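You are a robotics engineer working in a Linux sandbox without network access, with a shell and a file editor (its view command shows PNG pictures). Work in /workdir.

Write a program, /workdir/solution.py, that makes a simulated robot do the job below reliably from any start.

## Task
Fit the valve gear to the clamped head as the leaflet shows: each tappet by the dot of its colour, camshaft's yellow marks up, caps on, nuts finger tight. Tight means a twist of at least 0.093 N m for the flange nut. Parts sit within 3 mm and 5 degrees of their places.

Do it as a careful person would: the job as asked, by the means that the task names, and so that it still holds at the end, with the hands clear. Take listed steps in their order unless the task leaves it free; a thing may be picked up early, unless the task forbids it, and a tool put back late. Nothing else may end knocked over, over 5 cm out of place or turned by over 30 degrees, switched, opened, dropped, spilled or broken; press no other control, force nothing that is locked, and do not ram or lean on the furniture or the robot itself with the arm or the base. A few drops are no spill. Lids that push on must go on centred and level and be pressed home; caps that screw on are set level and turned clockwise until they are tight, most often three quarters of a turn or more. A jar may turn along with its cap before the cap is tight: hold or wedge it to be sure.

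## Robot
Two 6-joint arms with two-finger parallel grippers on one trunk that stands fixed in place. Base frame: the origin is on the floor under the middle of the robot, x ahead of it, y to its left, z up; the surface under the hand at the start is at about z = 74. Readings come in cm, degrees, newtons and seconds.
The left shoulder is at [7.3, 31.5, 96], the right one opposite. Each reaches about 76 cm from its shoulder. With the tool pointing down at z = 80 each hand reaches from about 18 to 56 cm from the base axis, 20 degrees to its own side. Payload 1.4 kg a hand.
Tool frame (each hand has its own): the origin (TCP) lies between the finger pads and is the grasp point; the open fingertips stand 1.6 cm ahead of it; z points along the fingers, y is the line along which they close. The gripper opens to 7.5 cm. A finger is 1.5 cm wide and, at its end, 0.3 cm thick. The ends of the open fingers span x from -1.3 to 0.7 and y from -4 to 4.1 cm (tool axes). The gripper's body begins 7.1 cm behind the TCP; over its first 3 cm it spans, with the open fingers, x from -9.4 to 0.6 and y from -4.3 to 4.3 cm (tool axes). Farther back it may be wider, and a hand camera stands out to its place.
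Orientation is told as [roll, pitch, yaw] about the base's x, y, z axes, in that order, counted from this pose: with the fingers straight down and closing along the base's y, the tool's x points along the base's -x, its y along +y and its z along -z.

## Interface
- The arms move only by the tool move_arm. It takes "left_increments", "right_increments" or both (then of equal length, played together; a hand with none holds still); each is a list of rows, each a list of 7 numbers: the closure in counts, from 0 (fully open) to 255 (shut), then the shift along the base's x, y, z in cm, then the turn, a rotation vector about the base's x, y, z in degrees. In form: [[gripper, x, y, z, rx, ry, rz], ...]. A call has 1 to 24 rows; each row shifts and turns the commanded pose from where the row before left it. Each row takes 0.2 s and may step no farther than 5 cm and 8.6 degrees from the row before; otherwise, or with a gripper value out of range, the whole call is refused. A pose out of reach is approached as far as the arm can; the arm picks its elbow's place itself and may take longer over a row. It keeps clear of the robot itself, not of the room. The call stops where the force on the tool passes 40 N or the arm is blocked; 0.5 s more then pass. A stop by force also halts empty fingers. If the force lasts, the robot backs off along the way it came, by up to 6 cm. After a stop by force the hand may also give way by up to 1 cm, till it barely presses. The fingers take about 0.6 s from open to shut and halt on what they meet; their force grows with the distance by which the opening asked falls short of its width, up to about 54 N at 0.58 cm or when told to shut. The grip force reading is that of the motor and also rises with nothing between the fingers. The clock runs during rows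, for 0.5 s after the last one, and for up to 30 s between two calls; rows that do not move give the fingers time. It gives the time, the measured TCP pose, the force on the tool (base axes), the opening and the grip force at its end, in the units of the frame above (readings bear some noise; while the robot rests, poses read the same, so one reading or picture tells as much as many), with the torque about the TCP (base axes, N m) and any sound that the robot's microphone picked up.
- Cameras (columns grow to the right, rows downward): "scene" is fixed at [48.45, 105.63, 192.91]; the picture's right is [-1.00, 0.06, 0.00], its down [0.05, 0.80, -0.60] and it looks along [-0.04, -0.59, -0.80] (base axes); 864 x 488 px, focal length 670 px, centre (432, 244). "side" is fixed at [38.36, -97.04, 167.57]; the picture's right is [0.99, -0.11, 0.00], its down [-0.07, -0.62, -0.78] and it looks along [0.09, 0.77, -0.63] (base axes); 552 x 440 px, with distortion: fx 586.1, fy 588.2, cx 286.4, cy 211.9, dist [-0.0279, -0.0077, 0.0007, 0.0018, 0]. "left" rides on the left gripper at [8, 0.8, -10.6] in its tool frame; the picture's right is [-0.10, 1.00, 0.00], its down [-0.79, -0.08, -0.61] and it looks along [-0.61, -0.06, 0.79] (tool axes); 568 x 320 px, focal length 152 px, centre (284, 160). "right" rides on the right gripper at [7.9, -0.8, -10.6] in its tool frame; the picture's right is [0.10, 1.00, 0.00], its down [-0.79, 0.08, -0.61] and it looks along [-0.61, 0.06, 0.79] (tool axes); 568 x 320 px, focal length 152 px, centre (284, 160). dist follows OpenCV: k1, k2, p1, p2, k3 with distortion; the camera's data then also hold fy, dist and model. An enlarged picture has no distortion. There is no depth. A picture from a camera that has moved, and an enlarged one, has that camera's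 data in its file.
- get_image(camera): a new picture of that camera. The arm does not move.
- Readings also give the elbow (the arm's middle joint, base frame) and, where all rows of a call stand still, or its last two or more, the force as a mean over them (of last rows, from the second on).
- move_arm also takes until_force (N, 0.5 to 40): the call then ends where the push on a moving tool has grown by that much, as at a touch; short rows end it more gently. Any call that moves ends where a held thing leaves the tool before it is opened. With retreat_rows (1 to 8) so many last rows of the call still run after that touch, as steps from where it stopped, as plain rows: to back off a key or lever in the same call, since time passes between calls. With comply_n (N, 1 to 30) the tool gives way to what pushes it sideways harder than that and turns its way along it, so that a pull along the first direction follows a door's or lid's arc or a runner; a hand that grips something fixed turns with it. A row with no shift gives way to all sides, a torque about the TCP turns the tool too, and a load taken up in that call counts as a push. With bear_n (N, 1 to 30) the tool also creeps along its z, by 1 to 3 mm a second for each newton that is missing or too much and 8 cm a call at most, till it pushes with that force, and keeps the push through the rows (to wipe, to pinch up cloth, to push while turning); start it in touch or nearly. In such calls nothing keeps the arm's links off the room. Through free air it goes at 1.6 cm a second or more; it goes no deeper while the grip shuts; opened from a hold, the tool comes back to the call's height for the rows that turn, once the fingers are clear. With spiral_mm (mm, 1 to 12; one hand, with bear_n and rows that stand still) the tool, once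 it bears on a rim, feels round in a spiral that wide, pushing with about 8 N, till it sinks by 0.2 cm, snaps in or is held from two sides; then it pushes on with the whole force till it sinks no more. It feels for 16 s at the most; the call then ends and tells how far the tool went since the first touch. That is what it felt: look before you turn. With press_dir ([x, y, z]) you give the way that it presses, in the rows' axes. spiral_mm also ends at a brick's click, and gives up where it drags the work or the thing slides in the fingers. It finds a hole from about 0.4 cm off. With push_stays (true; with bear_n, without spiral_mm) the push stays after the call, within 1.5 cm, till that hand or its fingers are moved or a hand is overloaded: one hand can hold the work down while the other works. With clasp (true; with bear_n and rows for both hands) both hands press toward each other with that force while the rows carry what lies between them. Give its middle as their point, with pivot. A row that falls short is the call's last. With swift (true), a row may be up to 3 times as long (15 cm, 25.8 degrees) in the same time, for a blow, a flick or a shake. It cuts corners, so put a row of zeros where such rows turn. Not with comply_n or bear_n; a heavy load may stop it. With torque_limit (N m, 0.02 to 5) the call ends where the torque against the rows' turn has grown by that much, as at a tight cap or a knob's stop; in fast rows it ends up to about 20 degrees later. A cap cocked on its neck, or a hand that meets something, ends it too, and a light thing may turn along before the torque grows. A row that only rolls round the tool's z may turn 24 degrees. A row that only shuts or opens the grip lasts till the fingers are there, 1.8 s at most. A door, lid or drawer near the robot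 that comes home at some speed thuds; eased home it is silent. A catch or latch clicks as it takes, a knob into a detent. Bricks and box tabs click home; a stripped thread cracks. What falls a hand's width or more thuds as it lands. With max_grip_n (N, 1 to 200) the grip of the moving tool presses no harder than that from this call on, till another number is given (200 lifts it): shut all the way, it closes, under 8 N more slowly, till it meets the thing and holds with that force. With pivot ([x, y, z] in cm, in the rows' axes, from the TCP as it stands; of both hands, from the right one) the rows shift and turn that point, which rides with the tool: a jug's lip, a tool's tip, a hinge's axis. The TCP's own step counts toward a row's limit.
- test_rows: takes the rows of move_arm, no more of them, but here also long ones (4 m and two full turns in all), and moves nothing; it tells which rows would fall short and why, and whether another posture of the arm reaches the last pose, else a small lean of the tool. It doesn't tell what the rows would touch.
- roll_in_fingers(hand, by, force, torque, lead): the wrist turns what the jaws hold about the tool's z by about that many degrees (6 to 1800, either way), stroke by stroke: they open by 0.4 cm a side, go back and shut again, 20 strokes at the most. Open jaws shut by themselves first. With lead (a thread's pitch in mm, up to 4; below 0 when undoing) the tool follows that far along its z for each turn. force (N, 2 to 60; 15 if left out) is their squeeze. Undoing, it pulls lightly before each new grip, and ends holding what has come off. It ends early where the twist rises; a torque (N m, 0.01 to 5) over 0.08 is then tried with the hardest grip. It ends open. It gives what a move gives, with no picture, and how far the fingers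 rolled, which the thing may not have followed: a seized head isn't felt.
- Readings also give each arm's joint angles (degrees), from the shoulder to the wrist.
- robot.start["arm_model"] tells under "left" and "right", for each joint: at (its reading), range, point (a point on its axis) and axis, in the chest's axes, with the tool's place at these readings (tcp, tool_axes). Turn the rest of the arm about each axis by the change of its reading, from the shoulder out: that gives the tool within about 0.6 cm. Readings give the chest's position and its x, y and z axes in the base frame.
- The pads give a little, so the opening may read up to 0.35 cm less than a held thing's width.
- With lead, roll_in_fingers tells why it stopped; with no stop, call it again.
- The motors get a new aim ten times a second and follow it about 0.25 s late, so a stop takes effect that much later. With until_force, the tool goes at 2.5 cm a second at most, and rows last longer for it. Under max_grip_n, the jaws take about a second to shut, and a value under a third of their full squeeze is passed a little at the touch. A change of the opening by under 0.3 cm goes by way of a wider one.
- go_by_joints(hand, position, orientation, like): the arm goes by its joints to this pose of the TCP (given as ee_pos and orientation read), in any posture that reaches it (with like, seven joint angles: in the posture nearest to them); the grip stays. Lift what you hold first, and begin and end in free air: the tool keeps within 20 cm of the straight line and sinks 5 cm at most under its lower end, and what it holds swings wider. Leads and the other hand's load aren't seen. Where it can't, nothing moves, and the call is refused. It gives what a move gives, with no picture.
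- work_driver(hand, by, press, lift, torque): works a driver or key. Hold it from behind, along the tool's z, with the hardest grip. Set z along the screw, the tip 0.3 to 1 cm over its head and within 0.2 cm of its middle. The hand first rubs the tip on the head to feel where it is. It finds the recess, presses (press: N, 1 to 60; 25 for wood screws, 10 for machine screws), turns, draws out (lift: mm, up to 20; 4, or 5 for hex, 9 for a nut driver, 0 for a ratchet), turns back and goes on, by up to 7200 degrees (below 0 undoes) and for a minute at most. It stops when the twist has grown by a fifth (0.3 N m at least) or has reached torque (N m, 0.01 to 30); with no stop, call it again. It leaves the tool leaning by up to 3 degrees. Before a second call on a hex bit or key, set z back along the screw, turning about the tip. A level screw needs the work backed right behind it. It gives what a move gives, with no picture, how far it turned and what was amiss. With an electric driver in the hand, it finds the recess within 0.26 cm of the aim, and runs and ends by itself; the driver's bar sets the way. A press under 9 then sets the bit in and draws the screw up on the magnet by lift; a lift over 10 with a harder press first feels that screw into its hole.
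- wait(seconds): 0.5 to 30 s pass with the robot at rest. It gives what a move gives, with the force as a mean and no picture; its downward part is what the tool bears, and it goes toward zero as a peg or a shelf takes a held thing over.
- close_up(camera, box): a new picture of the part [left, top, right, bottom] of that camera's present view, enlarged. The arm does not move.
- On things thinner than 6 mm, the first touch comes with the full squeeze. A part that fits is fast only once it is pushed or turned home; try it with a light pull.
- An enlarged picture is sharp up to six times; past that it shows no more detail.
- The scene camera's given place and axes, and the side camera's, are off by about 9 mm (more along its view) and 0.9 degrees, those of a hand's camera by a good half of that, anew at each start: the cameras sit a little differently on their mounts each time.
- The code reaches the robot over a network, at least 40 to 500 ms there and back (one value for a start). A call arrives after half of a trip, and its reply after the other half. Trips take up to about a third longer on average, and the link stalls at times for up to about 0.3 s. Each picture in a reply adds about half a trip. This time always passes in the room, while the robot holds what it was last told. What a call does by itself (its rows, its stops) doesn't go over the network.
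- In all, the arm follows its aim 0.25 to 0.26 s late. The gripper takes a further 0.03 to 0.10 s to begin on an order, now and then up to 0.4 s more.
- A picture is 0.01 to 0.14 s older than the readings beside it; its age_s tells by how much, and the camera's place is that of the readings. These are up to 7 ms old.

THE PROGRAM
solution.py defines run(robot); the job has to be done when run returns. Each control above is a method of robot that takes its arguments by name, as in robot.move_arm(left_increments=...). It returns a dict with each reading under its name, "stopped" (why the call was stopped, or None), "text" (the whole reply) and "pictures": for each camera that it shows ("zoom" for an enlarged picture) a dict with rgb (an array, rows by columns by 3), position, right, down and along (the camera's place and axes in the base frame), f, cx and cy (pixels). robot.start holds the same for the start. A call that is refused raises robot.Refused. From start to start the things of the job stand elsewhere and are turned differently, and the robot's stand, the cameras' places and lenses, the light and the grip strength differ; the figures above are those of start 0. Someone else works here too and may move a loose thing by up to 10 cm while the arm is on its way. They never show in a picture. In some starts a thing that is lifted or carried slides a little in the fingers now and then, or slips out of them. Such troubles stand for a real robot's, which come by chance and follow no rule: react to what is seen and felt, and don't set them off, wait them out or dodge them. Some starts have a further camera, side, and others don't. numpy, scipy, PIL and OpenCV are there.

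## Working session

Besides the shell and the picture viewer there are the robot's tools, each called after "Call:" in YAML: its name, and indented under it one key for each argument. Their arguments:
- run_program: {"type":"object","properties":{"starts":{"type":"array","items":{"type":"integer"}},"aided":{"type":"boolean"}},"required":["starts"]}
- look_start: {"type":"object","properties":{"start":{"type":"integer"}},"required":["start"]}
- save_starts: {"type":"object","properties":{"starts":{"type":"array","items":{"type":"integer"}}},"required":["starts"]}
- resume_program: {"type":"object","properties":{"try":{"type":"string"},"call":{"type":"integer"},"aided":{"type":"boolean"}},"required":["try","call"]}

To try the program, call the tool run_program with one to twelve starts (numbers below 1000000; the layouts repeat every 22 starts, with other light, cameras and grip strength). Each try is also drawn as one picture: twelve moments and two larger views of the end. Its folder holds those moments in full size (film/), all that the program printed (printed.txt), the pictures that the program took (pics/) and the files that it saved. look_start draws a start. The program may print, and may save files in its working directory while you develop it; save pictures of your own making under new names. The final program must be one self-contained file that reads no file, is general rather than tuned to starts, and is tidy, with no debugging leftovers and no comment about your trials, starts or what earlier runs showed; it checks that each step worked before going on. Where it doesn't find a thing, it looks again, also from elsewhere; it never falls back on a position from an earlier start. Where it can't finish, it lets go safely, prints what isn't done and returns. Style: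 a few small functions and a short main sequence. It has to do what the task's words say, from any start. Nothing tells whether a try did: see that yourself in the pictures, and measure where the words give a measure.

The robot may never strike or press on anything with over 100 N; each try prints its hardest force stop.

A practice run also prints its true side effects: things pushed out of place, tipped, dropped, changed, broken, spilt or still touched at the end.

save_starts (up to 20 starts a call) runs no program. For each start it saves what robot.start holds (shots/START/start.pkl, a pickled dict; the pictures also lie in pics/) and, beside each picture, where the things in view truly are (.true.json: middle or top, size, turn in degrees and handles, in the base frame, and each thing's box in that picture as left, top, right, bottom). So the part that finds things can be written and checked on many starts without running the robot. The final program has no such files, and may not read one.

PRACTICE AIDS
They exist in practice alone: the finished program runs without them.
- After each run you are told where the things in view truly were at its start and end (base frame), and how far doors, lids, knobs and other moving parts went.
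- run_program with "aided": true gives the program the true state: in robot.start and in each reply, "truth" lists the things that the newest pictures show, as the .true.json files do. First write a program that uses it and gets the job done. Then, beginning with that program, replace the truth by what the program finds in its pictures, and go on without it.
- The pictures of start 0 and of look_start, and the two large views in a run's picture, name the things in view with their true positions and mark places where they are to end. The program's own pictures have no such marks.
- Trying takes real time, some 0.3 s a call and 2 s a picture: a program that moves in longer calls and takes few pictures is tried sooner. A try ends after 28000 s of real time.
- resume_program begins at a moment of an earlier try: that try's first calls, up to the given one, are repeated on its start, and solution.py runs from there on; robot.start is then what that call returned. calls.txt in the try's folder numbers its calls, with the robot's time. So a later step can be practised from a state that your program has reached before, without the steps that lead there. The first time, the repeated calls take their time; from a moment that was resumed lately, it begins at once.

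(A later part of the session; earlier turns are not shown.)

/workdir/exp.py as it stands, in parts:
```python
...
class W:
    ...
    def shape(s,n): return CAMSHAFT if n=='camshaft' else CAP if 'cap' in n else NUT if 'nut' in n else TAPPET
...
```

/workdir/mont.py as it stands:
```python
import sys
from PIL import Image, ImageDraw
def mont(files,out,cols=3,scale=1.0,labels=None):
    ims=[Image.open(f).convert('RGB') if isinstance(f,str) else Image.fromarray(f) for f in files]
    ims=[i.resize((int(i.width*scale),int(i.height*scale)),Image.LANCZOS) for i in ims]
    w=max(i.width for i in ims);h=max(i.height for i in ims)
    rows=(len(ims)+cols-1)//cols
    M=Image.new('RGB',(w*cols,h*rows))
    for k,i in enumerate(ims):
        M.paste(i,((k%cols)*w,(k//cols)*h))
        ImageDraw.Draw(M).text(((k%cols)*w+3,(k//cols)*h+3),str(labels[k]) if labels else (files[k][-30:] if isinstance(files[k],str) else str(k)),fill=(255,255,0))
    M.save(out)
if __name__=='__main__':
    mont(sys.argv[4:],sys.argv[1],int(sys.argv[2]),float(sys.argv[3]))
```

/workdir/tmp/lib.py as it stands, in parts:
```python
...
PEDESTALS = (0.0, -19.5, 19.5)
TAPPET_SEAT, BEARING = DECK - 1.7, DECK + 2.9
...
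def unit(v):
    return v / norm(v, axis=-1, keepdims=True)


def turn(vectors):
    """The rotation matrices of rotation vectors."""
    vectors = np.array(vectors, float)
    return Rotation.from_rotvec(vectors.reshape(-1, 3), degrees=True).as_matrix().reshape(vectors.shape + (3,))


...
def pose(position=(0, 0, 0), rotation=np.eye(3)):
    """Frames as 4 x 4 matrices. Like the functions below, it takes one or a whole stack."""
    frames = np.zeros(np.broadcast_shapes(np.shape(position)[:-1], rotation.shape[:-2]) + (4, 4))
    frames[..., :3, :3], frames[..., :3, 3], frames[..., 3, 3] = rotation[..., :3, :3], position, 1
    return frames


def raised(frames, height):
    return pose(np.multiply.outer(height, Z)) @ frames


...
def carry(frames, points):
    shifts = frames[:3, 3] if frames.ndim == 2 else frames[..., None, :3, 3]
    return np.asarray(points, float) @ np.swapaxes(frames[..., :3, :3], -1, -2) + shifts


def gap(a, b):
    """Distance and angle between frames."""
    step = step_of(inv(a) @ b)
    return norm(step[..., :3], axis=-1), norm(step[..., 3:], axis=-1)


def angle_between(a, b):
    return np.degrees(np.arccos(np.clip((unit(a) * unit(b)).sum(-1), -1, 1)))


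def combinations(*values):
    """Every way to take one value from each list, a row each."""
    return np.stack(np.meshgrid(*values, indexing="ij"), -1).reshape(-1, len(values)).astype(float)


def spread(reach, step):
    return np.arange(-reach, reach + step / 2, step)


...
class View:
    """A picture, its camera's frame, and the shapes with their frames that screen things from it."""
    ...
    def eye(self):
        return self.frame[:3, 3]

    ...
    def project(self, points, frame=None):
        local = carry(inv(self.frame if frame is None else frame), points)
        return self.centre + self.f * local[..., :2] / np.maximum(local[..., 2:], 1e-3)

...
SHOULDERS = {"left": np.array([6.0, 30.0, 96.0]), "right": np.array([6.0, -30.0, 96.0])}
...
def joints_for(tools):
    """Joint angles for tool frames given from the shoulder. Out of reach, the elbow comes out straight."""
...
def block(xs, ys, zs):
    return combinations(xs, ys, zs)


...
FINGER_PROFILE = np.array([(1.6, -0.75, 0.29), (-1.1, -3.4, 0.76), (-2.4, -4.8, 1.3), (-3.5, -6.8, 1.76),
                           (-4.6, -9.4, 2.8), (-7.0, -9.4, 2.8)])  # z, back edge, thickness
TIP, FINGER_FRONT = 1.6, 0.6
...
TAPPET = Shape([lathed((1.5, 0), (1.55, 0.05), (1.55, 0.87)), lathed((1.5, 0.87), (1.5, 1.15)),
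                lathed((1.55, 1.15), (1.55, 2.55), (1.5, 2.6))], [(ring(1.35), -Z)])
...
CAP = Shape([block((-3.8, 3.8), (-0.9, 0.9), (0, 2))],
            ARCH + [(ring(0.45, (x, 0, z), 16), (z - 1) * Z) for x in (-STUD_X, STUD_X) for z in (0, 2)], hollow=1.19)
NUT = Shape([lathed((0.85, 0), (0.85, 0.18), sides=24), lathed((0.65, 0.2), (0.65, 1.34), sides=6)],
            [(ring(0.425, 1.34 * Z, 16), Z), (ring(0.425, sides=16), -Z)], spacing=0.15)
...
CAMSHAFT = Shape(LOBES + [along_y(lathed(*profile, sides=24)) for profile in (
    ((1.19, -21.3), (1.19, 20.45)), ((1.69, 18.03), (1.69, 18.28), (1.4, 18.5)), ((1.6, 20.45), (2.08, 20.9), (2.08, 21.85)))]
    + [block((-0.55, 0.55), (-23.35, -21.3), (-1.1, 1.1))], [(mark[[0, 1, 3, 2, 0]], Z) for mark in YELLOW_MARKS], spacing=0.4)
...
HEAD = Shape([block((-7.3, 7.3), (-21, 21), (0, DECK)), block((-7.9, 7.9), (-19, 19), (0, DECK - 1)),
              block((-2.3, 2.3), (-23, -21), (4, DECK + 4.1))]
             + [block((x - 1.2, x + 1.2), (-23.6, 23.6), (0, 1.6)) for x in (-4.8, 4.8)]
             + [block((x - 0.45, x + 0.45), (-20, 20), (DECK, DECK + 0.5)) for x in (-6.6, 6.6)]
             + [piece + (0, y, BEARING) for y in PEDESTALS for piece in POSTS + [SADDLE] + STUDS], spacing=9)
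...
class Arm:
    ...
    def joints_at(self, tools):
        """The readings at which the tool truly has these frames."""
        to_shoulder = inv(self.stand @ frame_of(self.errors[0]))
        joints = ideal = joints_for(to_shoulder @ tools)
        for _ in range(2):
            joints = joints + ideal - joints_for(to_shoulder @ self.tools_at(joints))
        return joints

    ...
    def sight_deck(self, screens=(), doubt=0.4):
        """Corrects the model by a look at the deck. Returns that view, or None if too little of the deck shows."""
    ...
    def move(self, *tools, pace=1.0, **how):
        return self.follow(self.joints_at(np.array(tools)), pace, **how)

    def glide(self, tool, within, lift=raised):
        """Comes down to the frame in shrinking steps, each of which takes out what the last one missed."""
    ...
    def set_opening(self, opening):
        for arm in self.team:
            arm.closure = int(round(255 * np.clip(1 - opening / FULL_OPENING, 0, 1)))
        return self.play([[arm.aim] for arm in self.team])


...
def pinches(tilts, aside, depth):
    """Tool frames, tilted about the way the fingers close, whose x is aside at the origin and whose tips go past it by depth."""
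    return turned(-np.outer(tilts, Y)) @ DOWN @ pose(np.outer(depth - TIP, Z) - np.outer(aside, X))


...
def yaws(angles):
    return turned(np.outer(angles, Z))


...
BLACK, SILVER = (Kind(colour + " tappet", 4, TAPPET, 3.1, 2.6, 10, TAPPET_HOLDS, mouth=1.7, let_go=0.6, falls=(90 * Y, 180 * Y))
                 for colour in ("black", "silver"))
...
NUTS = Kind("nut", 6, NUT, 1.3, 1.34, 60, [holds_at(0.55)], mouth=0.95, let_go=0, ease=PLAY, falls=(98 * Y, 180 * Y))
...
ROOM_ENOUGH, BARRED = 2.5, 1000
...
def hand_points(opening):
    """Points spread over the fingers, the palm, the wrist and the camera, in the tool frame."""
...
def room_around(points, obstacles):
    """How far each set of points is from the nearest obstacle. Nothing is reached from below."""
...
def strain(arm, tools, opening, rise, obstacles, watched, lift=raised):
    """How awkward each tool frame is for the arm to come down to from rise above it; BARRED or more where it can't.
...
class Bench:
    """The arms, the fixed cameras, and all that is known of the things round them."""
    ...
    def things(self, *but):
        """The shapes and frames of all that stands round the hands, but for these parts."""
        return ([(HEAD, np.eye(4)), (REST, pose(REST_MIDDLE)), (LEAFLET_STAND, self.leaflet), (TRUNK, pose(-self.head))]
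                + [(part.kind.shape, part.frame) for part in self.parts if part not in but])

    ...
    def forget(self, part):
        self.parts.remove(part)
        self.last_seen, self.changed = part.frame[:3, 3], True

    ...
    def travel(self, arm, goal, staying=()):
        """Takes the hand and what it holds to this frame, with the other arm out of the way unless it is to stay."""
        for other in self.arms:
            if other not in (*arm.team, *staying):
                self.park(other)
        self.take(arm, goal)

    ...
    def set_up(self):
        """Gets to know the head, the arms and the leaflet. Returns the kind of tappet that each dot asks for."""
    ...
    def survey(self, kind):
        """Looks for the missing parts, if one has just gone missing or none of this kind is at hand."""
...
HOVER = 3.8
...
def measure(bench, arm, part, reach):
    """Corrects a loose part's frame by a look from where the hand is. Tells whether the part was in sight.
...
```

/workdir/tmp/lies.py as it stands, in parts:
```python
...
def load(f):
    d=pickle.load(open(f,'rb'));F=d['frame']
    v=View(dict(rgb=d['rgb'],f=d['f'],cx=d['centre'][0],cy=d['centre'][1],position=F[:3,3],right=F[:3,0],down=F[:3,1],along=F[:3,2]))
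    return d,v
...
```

```bash
cd /workdir; show(){ awk -v a=$2 -v b=$3 '$1>=a && $1<=b' runs/036_start$1/log.txt | cut -c1-230; echo; }; show 72 1225 1275; show 72 405 432; show 71 595 620; show 70 1870 1960
```

```text
1228 2013s   bearings deck [-0.    0.07  0.01]
1229 2013s   seen [   0.01    0.01    0.15    0.52   -0.56 -151.1 ] 0.85
1251 2054s !! stopped in row 1 (left hand): the force on the tool passed its limit at 40 N (the readings are from after the stop); the commanded pose is now the measured one ['stopped in row 1 (left hand): the force on the tool pa
1260 2070s   bearings deck [-0.01 -0.03  0.04]
1261 2070s   seen [   0.02    0.02    0.03    0.46   -0.41 -150.89] 0.84
1266 2079s   let go at [ -2.74   0.19  12.94   0.83   0.96 153.21] 1.3 [0.14, 0.09, 0.61]
1270 2084s   bearings deck [-0.12 -0.19  0.13]
1271 2084s   seen [ -0.02  -0.02   0.02  -0.37   0.03 166.76] 0.80
1271 2084s   fitted 
1271 2084s DONE nut at x = -2.7, y = 0 real 2144 cpu 164
1271 2084s SEAT nut at x = 2.7, y = -19.5
1271 2084s  PICK right nut lie 0 [  5.24 -34.33  -0.     0.     0.    10.42] firm lean 35 [ -6.  52.  85.  12.   9. -15.]
1275 2095s   measure True [ 0.22  0.02 -0.07  0.    0.    0.9 ] 0.85 lie 0 rival 0.86

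414 644s   glide  10 [ 0.04 -0.05 -0.03]
416 648s   sunk (array([-0.03,  0.11,  0.65,  0.42,  0.32,  0.03]), 'F', array([-1.2, -0.9, -1. ]))
416 648s   sunk (array([-0.03,  0.11,  0.65,  0.42,  0.32,  0.03]), 'F', array([-1.2, -0.9, -1. ]))
416 648s   let go at [-0.09 -2.54  7.05  0.3   0.45 40.03] 2.94 [-0.04, 0.02, -0.02]
422 656s   bearings deck [ 0.11 -0.21  0.  ]
423 658s   glide RAISED 1 [0.16 0.19 2.29] [ 0.7 -0.1 -0.7] [ 20.7   64.45  34.78  75.01  18.69 109.99]
423 658s   felt RAISED
423 658s   fitted RAISED
423 658s ## silver tappet at x = 0, y = -2.6: something was in the hand's way
424 660s  PICK right silver tappet lie 0 [-0.08 -2.51  7.08  0.3   0.45 40.03] firm lean 20 [ 20.  65.  42.  69.  19. 110.]
428 669s   measure True [-0.55  0.07 -0.07 -0.43 -0.32  0.  ] 0.67 lie 0 rival 0.63
432 676s   measure True [ 0.59 -0.01 -0.05  0.    0.    0.  ] 0.72 lie 0 rival 0.72

597 966s   felt 0.09
598 966s   bearings deck [ 0.06 -0.12  0.02]
599 966s   seen [-0.01  0.02  0.05  0.9   0.22  0.23] 0.65
599 966s   fitted 
599 966s DONE cap at x = 0, y = -19.5 real 1163 cpu 121
599 966s SEAT cap at x = 0, y = 19.5
599 966s  PICK right cap lie 0 [ 16.3  -45.1   -0.01   0.     0.    30.28] firm lean 20 [-13.  70.  44.  57.  12. -43.]
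602 979s   measure True [ 0.81 -0.3  -0.12  0.    0.   -0.09] 0.79 lie 0 rival 0.79
604 984s   measure True [ 0.51 -0.06 -0.09  0.    0.    0.27] 0.76 lie 0 rival 0.00
609 992s   glide  5 [0.06 0.03 0.07]
611 995s   picked  [1.72]
611 995s  PUT [-17. -18.   0.   0.   0.  90.]
612 1002s !! stopped in row 24 (right hand): the arm was blocked; the commanded pose is now the measured one ['stopped in row 24 (right hand): the arm was blocked; the commanded pose is now the measured one']
612 1002s   put RAISED
612 1002s ## cap at x = 0, y = 19.5: the arm was stopped on its way
612 1002s  PUT [-17. -18.   0.   0.   0.  90.]
617 1019s   glide  4 [-0.11 -0.05 -0.01]
619 1023s   let go at [-17.15 -18.06  -0.17  -0.06   0.14  90.01] 1.72 [-0.05, 0.01, -0.01]

1870 3604s   bearings deck [-0.07 -0.1   0.07]
1871 3604s   seen [  0.01   0.01   0.06  -0.03  -0.44 131.44] 0.88
1871 3604s   fitted 
1871 3604s DONE nut at x = 2.7, y = 19.5 real 3239 cpu 194
1871 3604s SEAT nut at x = -2.7, y = 19.5
1871 3604s  PICK right nut lie 0 [ -3.02 -24.46   0.01   0.     0.    37.36] firm lean 10 [ 5. 52. 83. 43. 10. 85.]
1875 3617s   measure True [ 0.17  0.07  0.01  0.    0.   -0.44] 0.92 lie 0 rival 0.92
1877 3620s   measure False [ 0.  0.  0.  0.  0. -0.]  lie 0 rival 0.00
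1884 3632s   glide  7 [-0.01 -0.01  0.68]
1885 3633s   picked RAISED [0.0]
1885 3633s ## nut at x = -2.7, y = 19.5: the fingers didn't close on it properly
1889 3640s   identify nut 0 [ -3.59 -24.53   0.02   0.     0.    35.  ] 0.93
1889 3640s survey nut(-3.6,-24.5) missing []
1889 3640s  PICK right nut lie 0 [ -3.59 -24.53   0.02   0.     0.    35.  ] firm lean 10 [ 4. 50. 87. 41. 10. 88.]
1892 3649s   measure True [ 0.2   0.11  0.    0.    0.   -1.77] 0.92 lie 0 rival 0.92
1894 3653s   measure True [-0.02 -0.03  0.    0.    0.    0.12] 0.93 lie 0 rival 0.00
1901 3664s   glide  7 [-0.03  0.03  0.68]
1902 3666s   picked RAISED [0.0]
1902 3666s ## nut at x = -2.7, y = 19.5: the fingers didn't close on it properly
1906 3673s   identify nut 0 [ -3.75 -24.59   0.02   0.     0.    31.42] 0.93
1906 3673s survey nut(-3.7,-24.6) missing []
1906 3673s  PICK right nut lie 0 [ -3.75 -24.59   0.02   0.     0.    31.42] firm lean 10 [ 4. 49. 89. 39. 10. 91.]
1909 3682s   measure True [ 0.19  0.09  0.    0.    0.   -0.6 ] 0.91 lie 0 rival 0.90
1911 3686s   measure True [-0.02 -0.01  0.01  0.    0.    0.2 ] 0.96 lie 0 rival 0.00
1918 3698s   glide  7 [ 0.   -0.04  0.66]
1919 3699s   picked RAISED [0.0]
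1919 3699s ## nut at x = -2.7, y = 19.5: the fingers didn't close on it properly
1923 3706s   identify nut 0 [ -3.94 -24.65   0.02   0.    -0.    86.52] 0.94
1923 3706s survey nut(-3.9,-24.6) missing []
1923 3706s  PICK right nut lie 0 [ -3.94 -24.65   0.02   0.     0.    86.52] firm lean 10 [ 4. 47. 92. 36. 10. 96.]
1926 3715s   measure True [ 0.17 -0.12  0.01  0.    0.    0.8 ] 0.92 lie 0 rival 0.92
1928 3719s   measure True [ 0.03  0.01 -0.01  0.    0.    0.06] 0.95 lie 0 rival 0.00
1935 3730s   glide  7 [ 0.07 -0.05  0.68]
1936 3731s   picked RAISED [0.0]
1936 3731s ## nut at x = -2.7, y = 19.5: the fingers didn't close on it properly
1940 3738s   identify nut 0 [ -4.32 -24.64   0.02   0.     0.    26.49] 0.96
1940 3738s survey nut(-4.3,-24.6) missing []
1940 3738s  PICK right nut lie 0 [ -4.32 -24.64   0.02   0.     0.    26.49] loose lean 20 [-0. 49. 93. 35. 20. 89.]
1943 3762s   measure True [ 0.19  0.08  0.04  0.    0.   -0.25] 0.90 lie 0 rival 0.90
1945 3765s   measure True [ 0.    0.04  0.02  0.    0.   -0.08] 0.93 lie 0 rival 0.00
1951 3775s   glide  6 [ 0.01 -0.01 -0.03]
1953 3779s   picked  [1.21]
1953 3779s  PUT [-17. -18.   0.   0.   0.  60.]
1960 3791s   glide  5 [-0.09 -0.03 -0.07]
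```

```bash
cd /workdir; ls runs/036_start70/keep | awk -F_ '$1>=1870 && $1<=1950'; python3 mont.py tmp/m.png 3 0.9 runs/036_start70/keep/1875_measure.jpg runs/036_start70/keep/1889_identify.jpg runs/036_start70/keep/1892_measure.jpg runs/036_start70/keep/1894_measure.jpg runs/036_start70/keep/1911_measure.jpg runs/036_start70/keep/1943_measure.jpg
```

```text
1871_seen.jpg
1875_measure.jpg
1889_identify.jpg
1889_identify.pkl
1892_measure.jpg
1894_measure.jpg
1906_identify.jpg
1906_identify.pkl
1909_measure.jpg
1911_measure.jpg
1923_identify.jpg
1923_identify.pkl
1926_measure.jpg
1928_measure.jpg
1940_identify.jpg
1940_identify.pkl
1943_measure.jpg
1945_measure.jpg
```

View /workdir/tmp/m.png

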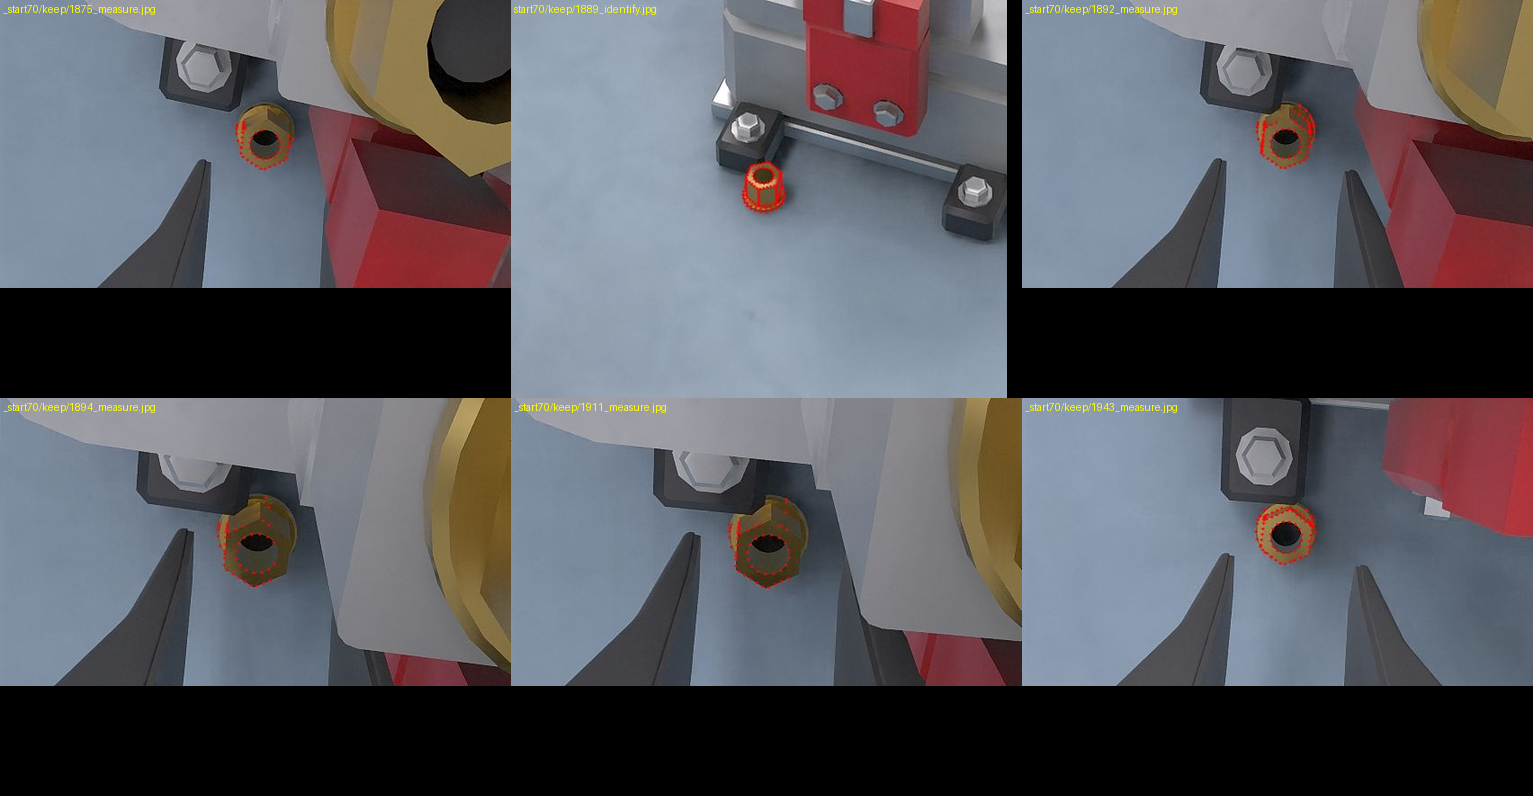

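```bash
cd /workdir; python3 -c "import dev;dev.load()"; cat > tmp/chk70.py <<'E'
import sys,pickle;sys.path.insert(0,'/workdir/tmp');sys.path.insert(0,'/workdir')
from lib import *
import lib
np.set_printoptions(precision=2,suppress=True,linewidth=200)
import re
head=[l for l in open('runs/036_start70/log.txt') if 'set up' in l][0];print(head)
h=np.array([float(x) for x in re.search(r'\[([^\]]*)\]',head).group(1).split()])
obs=[(HEAD,np.eye(4)),(CAMSHAFT,pose((0,0,BEARING)))]+[(CAP,pose((0,y,BEARING))) for y in PEDESTALS]+[(NUT,pose((x,y,13))) for x in(-2.7,2.7) for y in PEDESTALS]
for p,yaw in (((-2.85,-24.39,0),37.36),((-3.41,-24.45,0),33),((-3.56,-24.5,0),31),((-3.77,-24.77,0),27)):
  for w in NUTS.turns:
    for k,hd in enumerate(NUTS.holds):
        T=pose(p,turn(yaw*Z))@w@hd
        j=joints_for(inv(pose(SHOULDERS['right']-h))@T)
        if abs(angle_between(T[:3,2],-Z)-10)<1 and 70<j[5]<110 and j[4]>0:
            P=hand_points(2.7);W=carry(T,P)
            for s,f in obs:
                r=room_around(W[:,None],[(s,f)])
                if r.min()<0.9: print(p,j.round(),[n for n in('HEAD','CAMSHAFT','CAP','NUT') if getattr(lib,n) is s],f[:3,3],r.min().round(2),P[r.argmin()],W[r.argmin()])
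            print('camera',carry(T,[(8,-0.8,-10.6)]))
E
python3 tmp/chk70.py; sed -n 1876,1886p runs/036_start70/calls.txt | cut -c1-200
```

```text
50 81s set up [52.91  5.   74.  ] [17.71 -0.36  0.    0.   -0.    0.19] ['s', 'b', 'b', 's', 's', 'b', 'b', 's']

(-2.85, -24.39, 0) [ 4. 54. 80. 47. 10. 87.] ['HEAD'] [0. 0. 0.] 0.18 [ 0.6  -1.35  1.6 ] [ -4.29 -23.78   0.78]
(-2.85, -24.39, 0) [ 4. 54. 80. 47. 10. 87.] ['CAMSHAFT'] [ 0.  0. 11.] 0.38 [ 0.6   2.03 -0.65] [ -0.89 -23.73   3.  ]
(-2.85, -24.39, 0) [ 4. 54. 80. 47. 10. 87.] ['NUT'] [ -2.7 -19.5  13. ] 0.45 [  6.82   0.   -11.52] [ -3.44 -19.79  14.79]
camera [[ -4.41 -18.58  14.08]]
(-3.41, -24.45, 0) [ 4. 51. 84. 44. 10. 91.] ['HEAD'] [0. 0. 0.] 0.13 [ 0.6  -1.35  1.6 ] [ -4.8  -23.73   0.78]
(-3.41, -24.45, 0) [ 4. 51. 84. 44. 10. 91.] ['CAMSHAFT'] [ 0.  0. 11.] 0.73 [ 0.6   2.3  -1.55] [ -1.13 -24.08   3.89]
(-3.41, -24.45, 0) [ 4. 51. 84. 44. 10. 91.] ['CAP'] [  0.  -19.5  11. ] 0.9 [  8.71   0.   -10.05] [ -3.76 -17.7   13.66]
(-3.41, -24.45, 0) [ 4. 51. 84. 44. 10. 91.] ['NUT'] [ -2.7 -19.5  13. ] 0.42 [  8.    1.3 -10.6] [ -2.42 -18.43  14.08]
camera [[ -4.52 -18.54  14.08]]
(-3.56, -24.5, 0) [ 4. 50. 86. 43. 10. 93.] ['HEAD'] [0. 0. 0.] 0.13 [ 0.6  -1.35  1.6 ] [ -4.92 -23.73   0.78]
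(-3.56, -24.5, 0) [ 4. 50. 86. 43. 10. 93.] ['CAMSHAFT'] [ 0.  0. 11.] 0.86 [ 0.6   2.3  -1.55] [ -1.27 -24.21   3.89]
(-3.56, -24.5, 0) [ 4. 50. 86. 43. 10. 93.] ['CAP'] [  0.  -19.5  11. ] 0.86 [  8.71   0.   -10.05] [ -3.68 -17.74  13.66]
(-3.56, -24.5, 0) [ 4. 50. 86. 43. 10. 93.] ['NUT'] [ -2.7 -19.5  13. ] 0.33 [  8.    1.3 -10.6] [ -2.36 -18.52  14.08]
camera [[ -4.46 -18.55  14.08]]
(-3.77, -24.77, 0) [ 4. 49. 89. 41. 10. 97.] ['HEAD'] [0. 0. 0.] 0.29 [ 0.6  -1.64  1.6 ] [ -5.37 -23.89   0.78]
(-3.77, -24.77, 0) [ 4. 49. 89. 41. 10. 97.] ['CAP'] [  0.  -19.5  11. ] 0.66 [  8.71   0.   -10.05] [ -3.42 -18.02  13.66]
(-3.77, -24.77, 0) [ 4. 49. 89. 41. 10. 97.] ['NUT'] [ -2.7 -19.5  13. ] 0.13 [  8.    1.3 -10.6] [ -2.16 -18.88  14.08]
camera [[ -4.26 -18.77  14.08]]
1876 3620.5 s move_arm
1877 3620.8 s close_up
1878 3622.5 s move_arm
1879 3624.1 s move_arm
1880 3625.6 s move_arm
1881 3627.2 s move_arm
1882 3628.8 s move_arm
1883 3630.4 s move_arm
1884 3632.0 s move_arm
1885 3633.2 s move_arm
1886 3635.4 s move_arm
```

```bash
cd /workdir; cat > tmp/chk70b.py <<'E'
import sys,pickle;sys.path.insert(0,'/workdir/tmp');sys.path.insert(0,'/workdir')
from lib import *
d=pickle.load(open('runs/036_start70/keep/1940_identify.pkl','rb'))
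v=View.__new__(View);v.rgb=d['rgb'].astype(np.float32);v.f=d['f'];v.centre=d['centre'];v.frame=d['frame'];v.size=np.array(v.rgb.shape[1::-1])
im=cv2.resize((255*(v.rgb/255)**.6).astype(np.uint8),None,fx=2.5,fy=2.5,interpolation=cv2.INTER_CUBIC)
for x0 in(-4.8,4.8):
  for z,c in((0,(255,0,0)),(1.2,(0,255,0)),(1.6,(255,255,0))):
    P=np.array([(x0-1.2,-21,z),(x0-1.2,-23.6,z),(x0+1.2,-23.6,z),(x0+1.2,-21,z)])
    cv2.polylines(im,[(v.project(P)*2.5).astype(np.int32)],False,c,1)
cv2.imwrite('tmp/m.png',im[...,::-1]);print(v.eye,im.shape)
E
python3 tmp/chk70b.py
```

```text
[  26.9019745  -100.18015176   99.3313998 ] (1108, 1380, 3)
```

View /workdir/tmp/m.png

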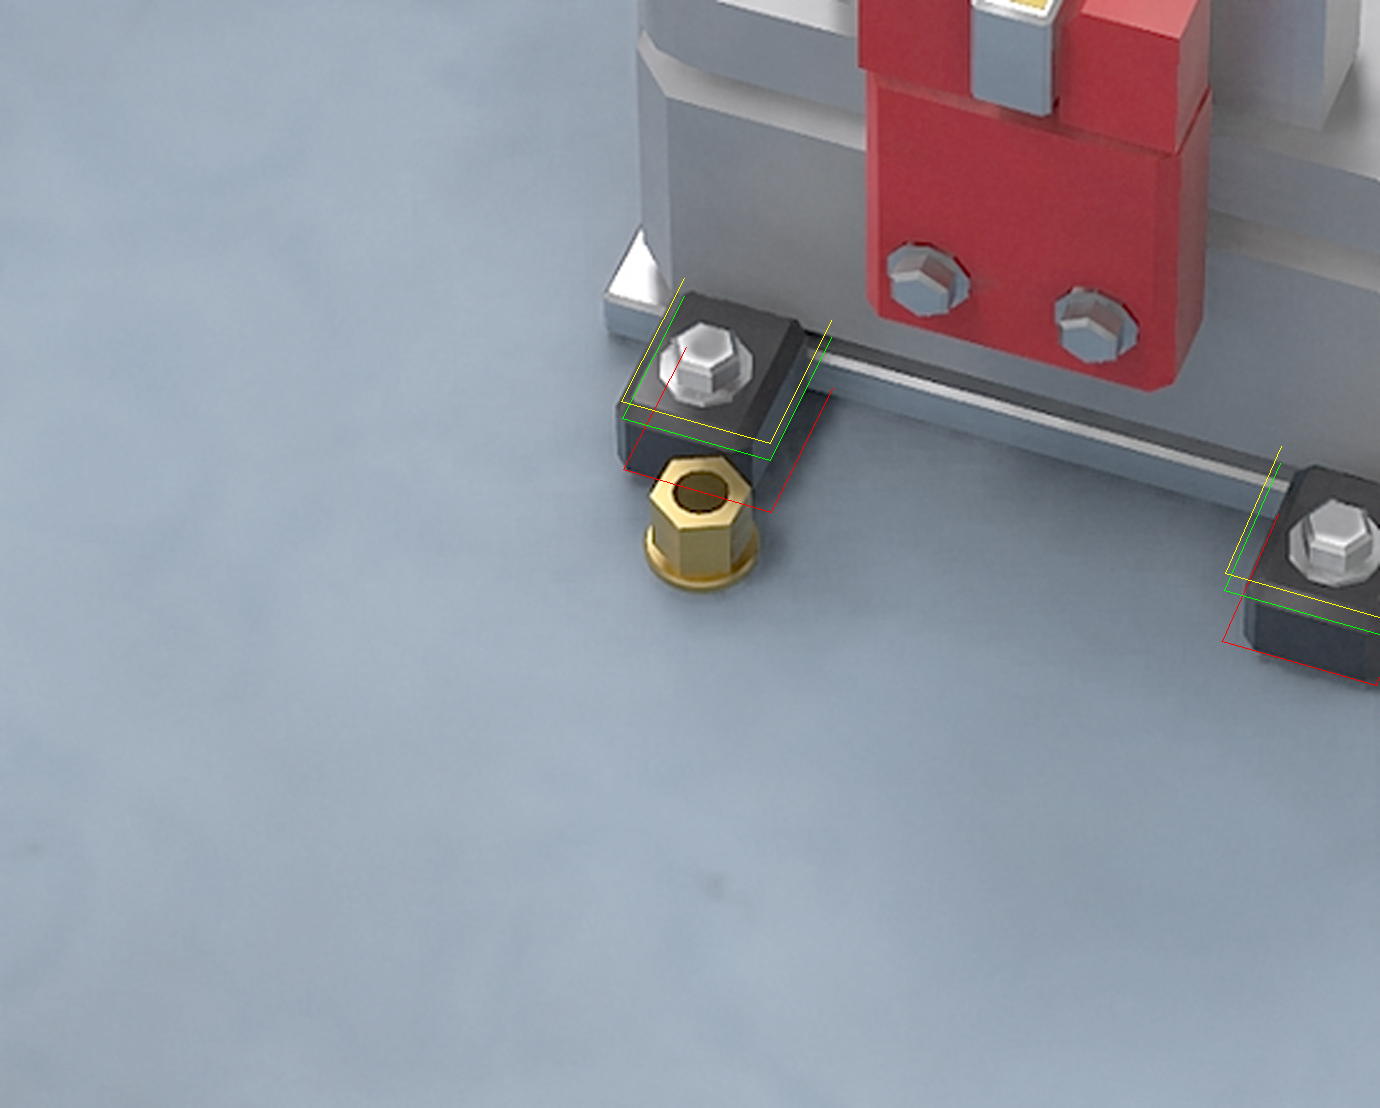

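```bash
cd /workdir; cat x4.py | head -40; cat mk.py; grep -n "set up\|survey" runs/036_start84/log.txt | head -3 | cut -c1-420; awk '$1>=255 && $1<=300' runs/036_start84/log.txt | cut -c1-200 | head -30; for r in runs/03[456]_start{62,51,73,59,81}; do [ -d $r ] && echo $r && grep "set up" $r/log.txt && grep "loose lean [56]" $r/log.txt | cut -c1-200; done
```

```text
def main(robot):
    import pickle
    b=Bench(robot);b.set_up()
    pickle.dump(dict(head=b.head,leaflet=b.leaflet,arms=[dict(joints=a.joints,errors=a.errors,trim=a.trim,stand=a.stand,sights=a.sights,opening=a.opening,parked=a.parked) for a in b.arms]),open('state.pkl','wb'))
    for a in b.arms:
        try: b.park(a)
        except Mishap as m: log('park',a.side,m);return
    b.survey(BLACK)
    a=b.arms[0];a.set_opening(4.5)
    for tilt in (66,):
        T=pose(combinations(np.arange(-5,20,2.),np.arange(30,56,2.),[6.]))[:,None]@yaws(np.arange(-30,31,10))@pinches([tilt],0,0)
        low=raised(T,-4)
        pts=carry(low,hand_points(4.5));pts[...,2]=np.maximum(pts[...,2],1)
        ok=np.minimum(room_around(pts,b.things()),2)+np.minimum(joint_margin(a.joints_at(low)),30)/30
        T=T.reshape(-1,4,4)[ok.argmax()];log('place',step_of(T),ok.max(),a.joints_at(T))
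        b.travel(a,raised(T,1));a.sight_deck(b.things())
        p=[p for p in b.parts if p.kind.shape is TAPPET]
        for h in np.arange(0,-5.1,-.25):
            a.move(raised(T,h),push=0*Z,pace=.3)
            cam=carry(a.tool,hand_points(4.5))[:,2].min()
            log('h',h,'tip',carry(a.tool,TIP*Z)[2].round(2),'lowest %.2f'%cam,'eye %.2f'%(a.tool@a.mount)[2,3],'lean %.1f'%angle_between(a.tool[:3,2],-Z),a.force)
            if a.force[2]>14: break
        robot.get_image(camera='scene')
        a.move(raised(T,1),push=0*Z)
"""Development: writes solution.py as the sources plus the tracing wrapper. `mk.py final` leaves the wrapper out."""
import sys,dev
src=dev.load()
if sys.argv[1:]!=['final']:
    extra=open(sys.argv[1]).read() if sys.argv[1:] else 'main=None\n'
    src+='''

_job=run
'''+extra+'''
class _Globals:
    def __getattr__(s,k): return _job if k=='run' else globals()[k]
    def __setattr__(s,k,v): globals()[k]=v
def run(robot):
    import sys;sys.path.insert(0,'/workdir')
    import trace_job
    trace_job.traced(robot,_Globals(),main)
'''
open('solution.py','w').write(src)
1:52 69s set up [ 48.13 -20.    74.  ] [ 22.38   0.35   0.    -0.     0.   -17.76] ['s', 'b', 'b', 's', 's', 'b', 'b', 's']
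6:91 75s survey cam(-17.0,0.1) nut(-8.3,-23.4) nut(-23.2,-28.6) nut(-1.0,-25.9) nut(-5.9,-30.2) nut(-10.9,-36.4) cap(0.6,-36.5) bla(-22.1,31.0) sil(-11.2,18.1) sil(9.0,26.4) bla(26.0,27.0) nut(6.9,-40.4) cap(11.9,-29.6) sil(-16.1,27.5) cap(1.3,-47.1) bla(0.0,25.6) bla(-5.9,30.7) sil(7.8,37.6) missing []
95:291 518s survey cam(-17.0,0.1) nut(-8.3,-23.4) nut(-23.2,-28.6) nut(-1.0,-25.9) nut(-5.9,-30.2) nut(-10.9,-36.4) cap(0.6,-36.5) sil(-11.2,18.1) sil(9.0,26.4) nut(6.9,-40.4) cap(11.9,-29.6) sil(-16.1,27.5) cap(1.3,-47.1) sil(7.8,37.6) bla(27.8,25.8) missing []
255 429s  PICK left black tappet lie 0 [ 26.36  26.38  -0.03   0.     0.   170.  ] loose lean 59 [-18.  90.  23.  11.  -7.  29.]
258 452s   measure True [ 0.05  0.09 -0.03  0.    0.   -0.  ] 0.70 lie 0 rival 0.70
260 455s   measure True [-0.13 -0.29  0.07  0.    0.   -0.  ] 0.69 lie 0 rival 0.00
268 466s !! stopped in row 3 (left hand): the force on the tool passed its limit at 40 N (the readings are from after the stop); the commanded pose is now the measured one ['stopped in row 3 (left han
268 466s   glide RAISED 8 [-0.02  0.07 -0.15] [ 4.5 -2.   0.2] [-18.09  90.26  22.52  10.99  -6.79  28.95]
268 466s   picked RAISED [4.51]
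268 466s ## black tappet at x = 0, y = 11.9: something was in the hand's way
269 468s  PICK left black tappet lie 0 [ 26.47  26.57   0.01   0.     0.   170.  ] loose lean 59 [-19.  90.  23.  11.  -5.  28.]
272 489s   measure True [-0.1   0.16 -0.03  0.    0.    0.  ] 0.71 lie 0 rival 0.74
274 493s   measure True [-0.07 -0.37 -0.07  0.    0.   -0.  ] 0.71 lie 0 rival 0.00
285 509s   glide  11 [-0.06 -0.09  0.01]
286 510s   picked RAISED [0.0]
286 510s ## black tappet at x = 0, y = 11.9: the fingers didn't close on it properly
291 518s   identify black tappet 0 [27.82 25.84 -0.13  0.   -0.    0.  ] 0.74
291 518s survey cam(-17.0,0.1) nut(-8.3,-23.4) nut(-23.2,-28.6) nut(-1.0,-25.9) nut(-5.9,-30.2) nut(-10.9,-36.4) cap(0.6,-36.5) sil(-11.2,18.1) sil(9.0,26.4) nut(6.9,-40.4) cap(11.9,-29.6) sil(-16.1,2
291 518s ## black tappet at x = 0, y = 11.9: no hand could reach one
291 518s ## black tappet at x = 0, y = 11.9: no hand could reach one
291 518s ## black tappet at x = 0, y = 11.9: no hand could reach one
291 518s ## black tappet at x = 0, y = 11.9: no hand could reach one
291 518s ## black tappet at x = 0, y = 11.9: no hand could reach one
291 518s ## black tappet at x = 0, y = 11.9: no hand could reach one
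291 518s ## black tappet at x = 0, y = 11.9: no hand could reach one
291 518s ## black tappet at x = 0, y = 11.9: no hand could reach one
291 518s ## black tappet at x = 0, y = 11.9: no hand could reach one
291 518s ## black tappet at x = 0, y = 11.9: no hand could reach one
291 518s ## black tappet at x = 0, y = 11.9: no hand could reach one
291 518s ## black tappet at x = 0, y = 11.9: no hand could reach one
291 518s ## black tappet at x = 0, y = 11.9: no hand could reach one
291 518s ## black tappet at x = 0, y = 11.9: no hand could reach one
291 518s ## black tappet at x = 0, y = 11.9: no hand could reach one
runs/034_start62
51 79s set up [ 49.21 -18.75  74.  ] [ 22.58   0.99   0.     0.     0.   -17.46] ['s', 'b', 'b', 's', 's', 'b', 'b', 's']
245 422s  PICK left black tappet lie 0 [ 25.96  26.79  -0.06   0.     0.   170.  ] loose lean 59 [-17.  89.  22.  12.  -3.  -3.]
runs/035_start62
51 80s set up [ 49.21 -18.75  74.  ] [ 22.59   0.98   0.     0.    -0.   -17.45] ['s', 'b', 'b', 's', 's', 'b', 'b', 's']
runs/034_start51
50 86s set up [53.37  2.39 74.  ] [17.69 -8.12  0.    0.   -0.   -1.54] ['s', 'b', 'b', 's', 's', 'b', 'b', 's']
runs/036_start73
50 74s set up [53.06  3.5  74.  ] [17.63 -8.13  0.    0.   -0.   -1.61] ['s', 'b', 'b', 's', 's', 'b', 'b', 's']
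runs/034_start59
51 83s set up [52.25  5.26 74.  ] [20.41  3.27  0.    0.   -0.   18.07] ['s', 'b', 'b', 's', 's', 'b', 'b', 's']
runs/036_start81
51 80s set up [53.23  4.38 74.  ] [20.39  3.32  0.    0.    0.   18.09] ['s', 'b', 'b', 's', 's', 'b', 'b', 's']
```

```bash
cd /workdir; cat > x5.py <<'E'
def draw(b,a,part,rolls,leans,push,far=4):
    top=carry(part.frame,part.kind.shape.points);top=np.r_[top.mean(0)[:2],top[:,2].max()]
    inward=unit((a.stand[:3,3]-top)*(1,1,0))
    yaw,lean,roll=combinations(np.degrees(np.arctan2(-inward[1],-inward[0]))+spread(30,5),leans,rolls).T
    tools=yaws(yaw)@pinches(lean,0,0)@yaws(roll)
    tips=carry(tools,block((FINGER_PROFILE[0,1],FINGER_FRONT),(-.29,.29),[TIP]))
    w=np.exp(-(tips[...,2]-tips[...,2].min(1,keepdims=True))/.1)[...,None]
    low=(tips*w).sum(1)/w.sum(1);low[:,2]=tips[...,2].min(1)
    tools=pose(top-.3*inward-low)@tools
    costs=strain(a,tools,0,HOVER,b.things(part),top)
    k=costs.argmin();tool=tools[k]
    log('DRAW',top,'cost',costs[k],yaw[k],lean[k],roll[k],a.joints_at(tool))
    if costs[k]>=BARRED: return
    a.set_opening(0)
    b.travel(a,raised(tool,HOVER));a.sight_deck(b.things())
    before=part.frame;measure(b,a,part,1.0);tool=pose((part.frame-before)[:3,3]*(1,1,0))@tool;before=part.frame
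    a.glide(raised(tool,.5),.25)
    a.move(tool,pace=.3,push=0*Z);log('touch',(a.tool-tool)[:3,3],a.force)
    a.move(tool,push=-push*Z);log('press',(a.tool-tool)[:3,3],a.force)
    b.robot.get_image(camera=a.side)
    for d in (1,2,3,4)[:far]:
        a.move(pose(d*inward)@tool,push=-push*Z,pace=.5);log('drag',d,(a.tool-tool)[:3,3],a.force)
    b.robot.get_image(camera=a.side)
    a.move(a.tool,push=0*Z);a.move(raised(a.tool,HOVER))
    b.forget(part);b.survey(part.kind)
    new=min(b.parts,key=lambda p:gap(p.frame,before)[0]);log('MOVED',(new.frame-before)[:3,3],new.lie)
    return new
def main(robot):
    b=Bench(robot);b.set_up();b.survey(BLACK)
    a=b.arms[0]
    T=lambda:sorted([p for p in b.parts if p.kind.shape is TAPPET],key=lambda p:-norm((p.frame-a.stand)[:2,3]))
    ts=T()
    p=draw(b,a,ts[0],np.arange(-100,101,10),np.arange(40,75,2),3)
    draw(b,a,ts[1],[0],[55],3)
    draw(b,a,ts[2],[-80,80],[70],3)
    draw(b,a,ts[3],[-40,40],[60],1.5)
E
python3 mk.py x5.py
```

```text
(no output)
```

Call:
run_program:
  starts: [84,18]

```text
start 84: the program crashed; ended at 124 s after 97 calls; force stops 0; side effects: none; picture: runs/037_start84/film.png
truly, at the start (base frame, cm): camshaft middle [31.5, -20.7, 77.9], turned -90.0 degrees; silver tappet middle [37.4, -2.1, 75.3], turned 124.0 degrees; black tappet middle [26.5, 10.7, 75.3], turned 84.0 degrees; black tappet middle [48.5, 5.6, 75.3], turned -10.0 degrees; silver tappet middle [32.4, 7.3, 75.3], turned -64.0 degrees; silver tappet middle [56.3, 17.7, 75.3], turned 61.0 degrees; black tappet middle [42.6, 10.7, 75.3], turned 31.0 degrees; black tappet middle [74.4, 6.7, 75.3], turned 109.0 degrees; silver tappet middle [57.5, 6.3, 75.3], turned 125.0 degrees; camshaft cap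 middle [60.4, -49.6, 75.0], turned -22.0 degrees; camshaft cap middle [49.1, -56.5, 75.0], turned -33.0 degrees; camshaft cap middle [49.8, -67.1, 75.0], turned -156.0 degrees; flange nut middle [47.5, -46.0, 74.7], turned 155.0 degrees; flange nut middle [40.2, -43.5, 74.7], turned -53.0 degrees; flange nut middle [42.6, -50.3, 74.7], turned -75.0 degrees; flange nut middle [37.6, -56.4, 74.7], turned 107.0 degrees
truly, at the end (base frame, cm): camshaft middle [31.5, -20.7, 77.9], turned -90.0 degrees; silver tappet middle [37.4, -2.1, 75.3], turned 124.0 degrees; black tappet middle [26.5, 10.7, 75.3], turned 84.0 degrees; black tappet middle [48.5, 5.6, 75.3], turned -10.0 degrees; silver tappet middle [32.4, 7.3, 75.3], turned -64.0 degrees; silver tappet middle [56.3, 17.7, 75.3], turned 61.0 degrees; black tappet middle [42.6, 10.7, 75.3], turned 31.0 degrees; black tappet middle [74.4, 6.7, 75.3], turned 109.0 degrees; silver tappet middle [57.5, 6.3, 75.3], turned 125.0 degrees; camshaft cap middle [60.4, -49.6, 75.0], turned -22.0 degrees; camshaft cap middle [49.1, -56.5, 75.0], turned -33.0 degrees; camshaft cap middle [49.8, -67.1, 75.0], turned -156.0 degrees; flange nut middle [47.5, -46.0, 74.7], turned 155.0 degrees; flange nut middle [40.2, -43.5, 74.7], turned -53.0 degrees; flange nut middle [42.6, -50.3, 74.7], turned -75.0 degrees; flange nut middle [37.6, -56.4, 74.7], turned 107.0 degrees
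Traceback (most recent call last):
  File "solution.py", line 1906, in run
    trace_job.traced(robot,_Globals(),main)
    ~~~~~~~~~~~~~~~~^^^^^^^^^^^^^^^^^^^^^^^
  File "/workdir/trace_job.py", line 78, in traced
    try: (main or L.run)(R)
         ~~~~~~~~~~~~~~~^^^
  File "solution.py", line 1895, in main
    p=draw(b,a,ts[0],np.arange(-100,101,10),np.arange(40,75,2),3)
  File "solution.py", line 1879, in draw
    a.glide(raised(tool,.5),.25)
    ~~~~~~~^^^^^^^^^^^^^^^^^^^^^
  File "/workdir/trace_job.py", line 42, in g
    try: r=f(*a,**k);return r
           ~^^^^^^^^
  File "solution.py", line 711, in glide
    raise Mishap("something was in the hand's way")
<run_path>.Mishap: something was in the hand's way

start 18: the program ran to its end; ended at 397 s after 313 calls; force stops 0; side effects: none; picture: runs/037_start18/film.png
truly, at the start (base frame, cm): camshaft middle [31.5, -20.7, 77.9], turned -90.0 degrees; silver tappet middle [37.4, -2.1, 75.3], turned 124.0 degrees; black tappet middle [26.5, 10.8, 75.3], turned 84.0 degrees; black tappet middle [48.5, 5.6, 75.3], turned -10.0 degrees; silver tappet middle [32.4, 7.3, 75.3], turned -64.0 degrees; silver tappet middle [56.3, 17.7, 75.3], turned 61.0 degrees; black tappet middle [42.6, 10.7, 75.3], turned 32.0 degrees; black tappet middle [74.4, 6.7, 75.3], turned 109.0 degrees; silver tappet middle [57.5, 6.3, 75.3], turned 125.0 degrees; camshaft cap middle [60.5, -49.5, 75.0], turned -22.0 degrees; camshaft cap middle [49.1, -56.5, 75.0], turned -33.0 degrees; camshaft cap middle [49.8, -67.1, 75.0], turned -156.0 degrees; flange nut middle [47.5, -46.0, 74.7], turned 155.0 degrees; flange nut middle [40.2, -43.4, 74.7], turned -53.0 degrees; flange nut middle [42.6, -50.3, 74.7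], turned -75.0 degrees; flange nut middle [37.6, -56.4, 74.7], turned 107.0 degrees
truly, at the end (base frame, cm): camshaft middle [31.5, -20.7, 77.9], turned -90.0 degrees; silver tappet middle [37.4, -2.1, 75.3], turned 124.0 degrees; black tappet middle [26.5, 10.8, 75.3], turned 84.0 degrees; black tappet middle [48.5, 5.6, 75.3], turned -10.0 degrees; silver tappet middle [32.4, 7.3, 75.3], turned -64.0 degrees; silver tappet middle [56.2, 17.7, 75.3], turned 61.0 degrees; black tappet middle [42.6, 10.7, 75.3], turned 32.0 degrees; black tappet middle [72.6, 7.4, 75.6], turned 60.0 degrees; silver tappet middle [57.2, 6.4, 75.3], turned 126.0 degrees; camshaft cap middle [60.5, -49.5, 75.0], turned -22.0 degrees; camshaft cap middle [49.1, -56.5, 75.0], turned -33.0 degrees; camshaft cap middle [49.8, -67.1, 75.0], turned -156.0 degrees; flange nut middle [47.5, -46.0, 74.7], turned 155.0 degrees; flange nut middle [40.2, -43.4, 74.7], turned -53.0 degrees; flange nut middle [42.6, -50.3, 74.7], turned -75.0 degrees; flange nut middle [37.6, -56.4, 74.7], turned 107.0 degrees
```

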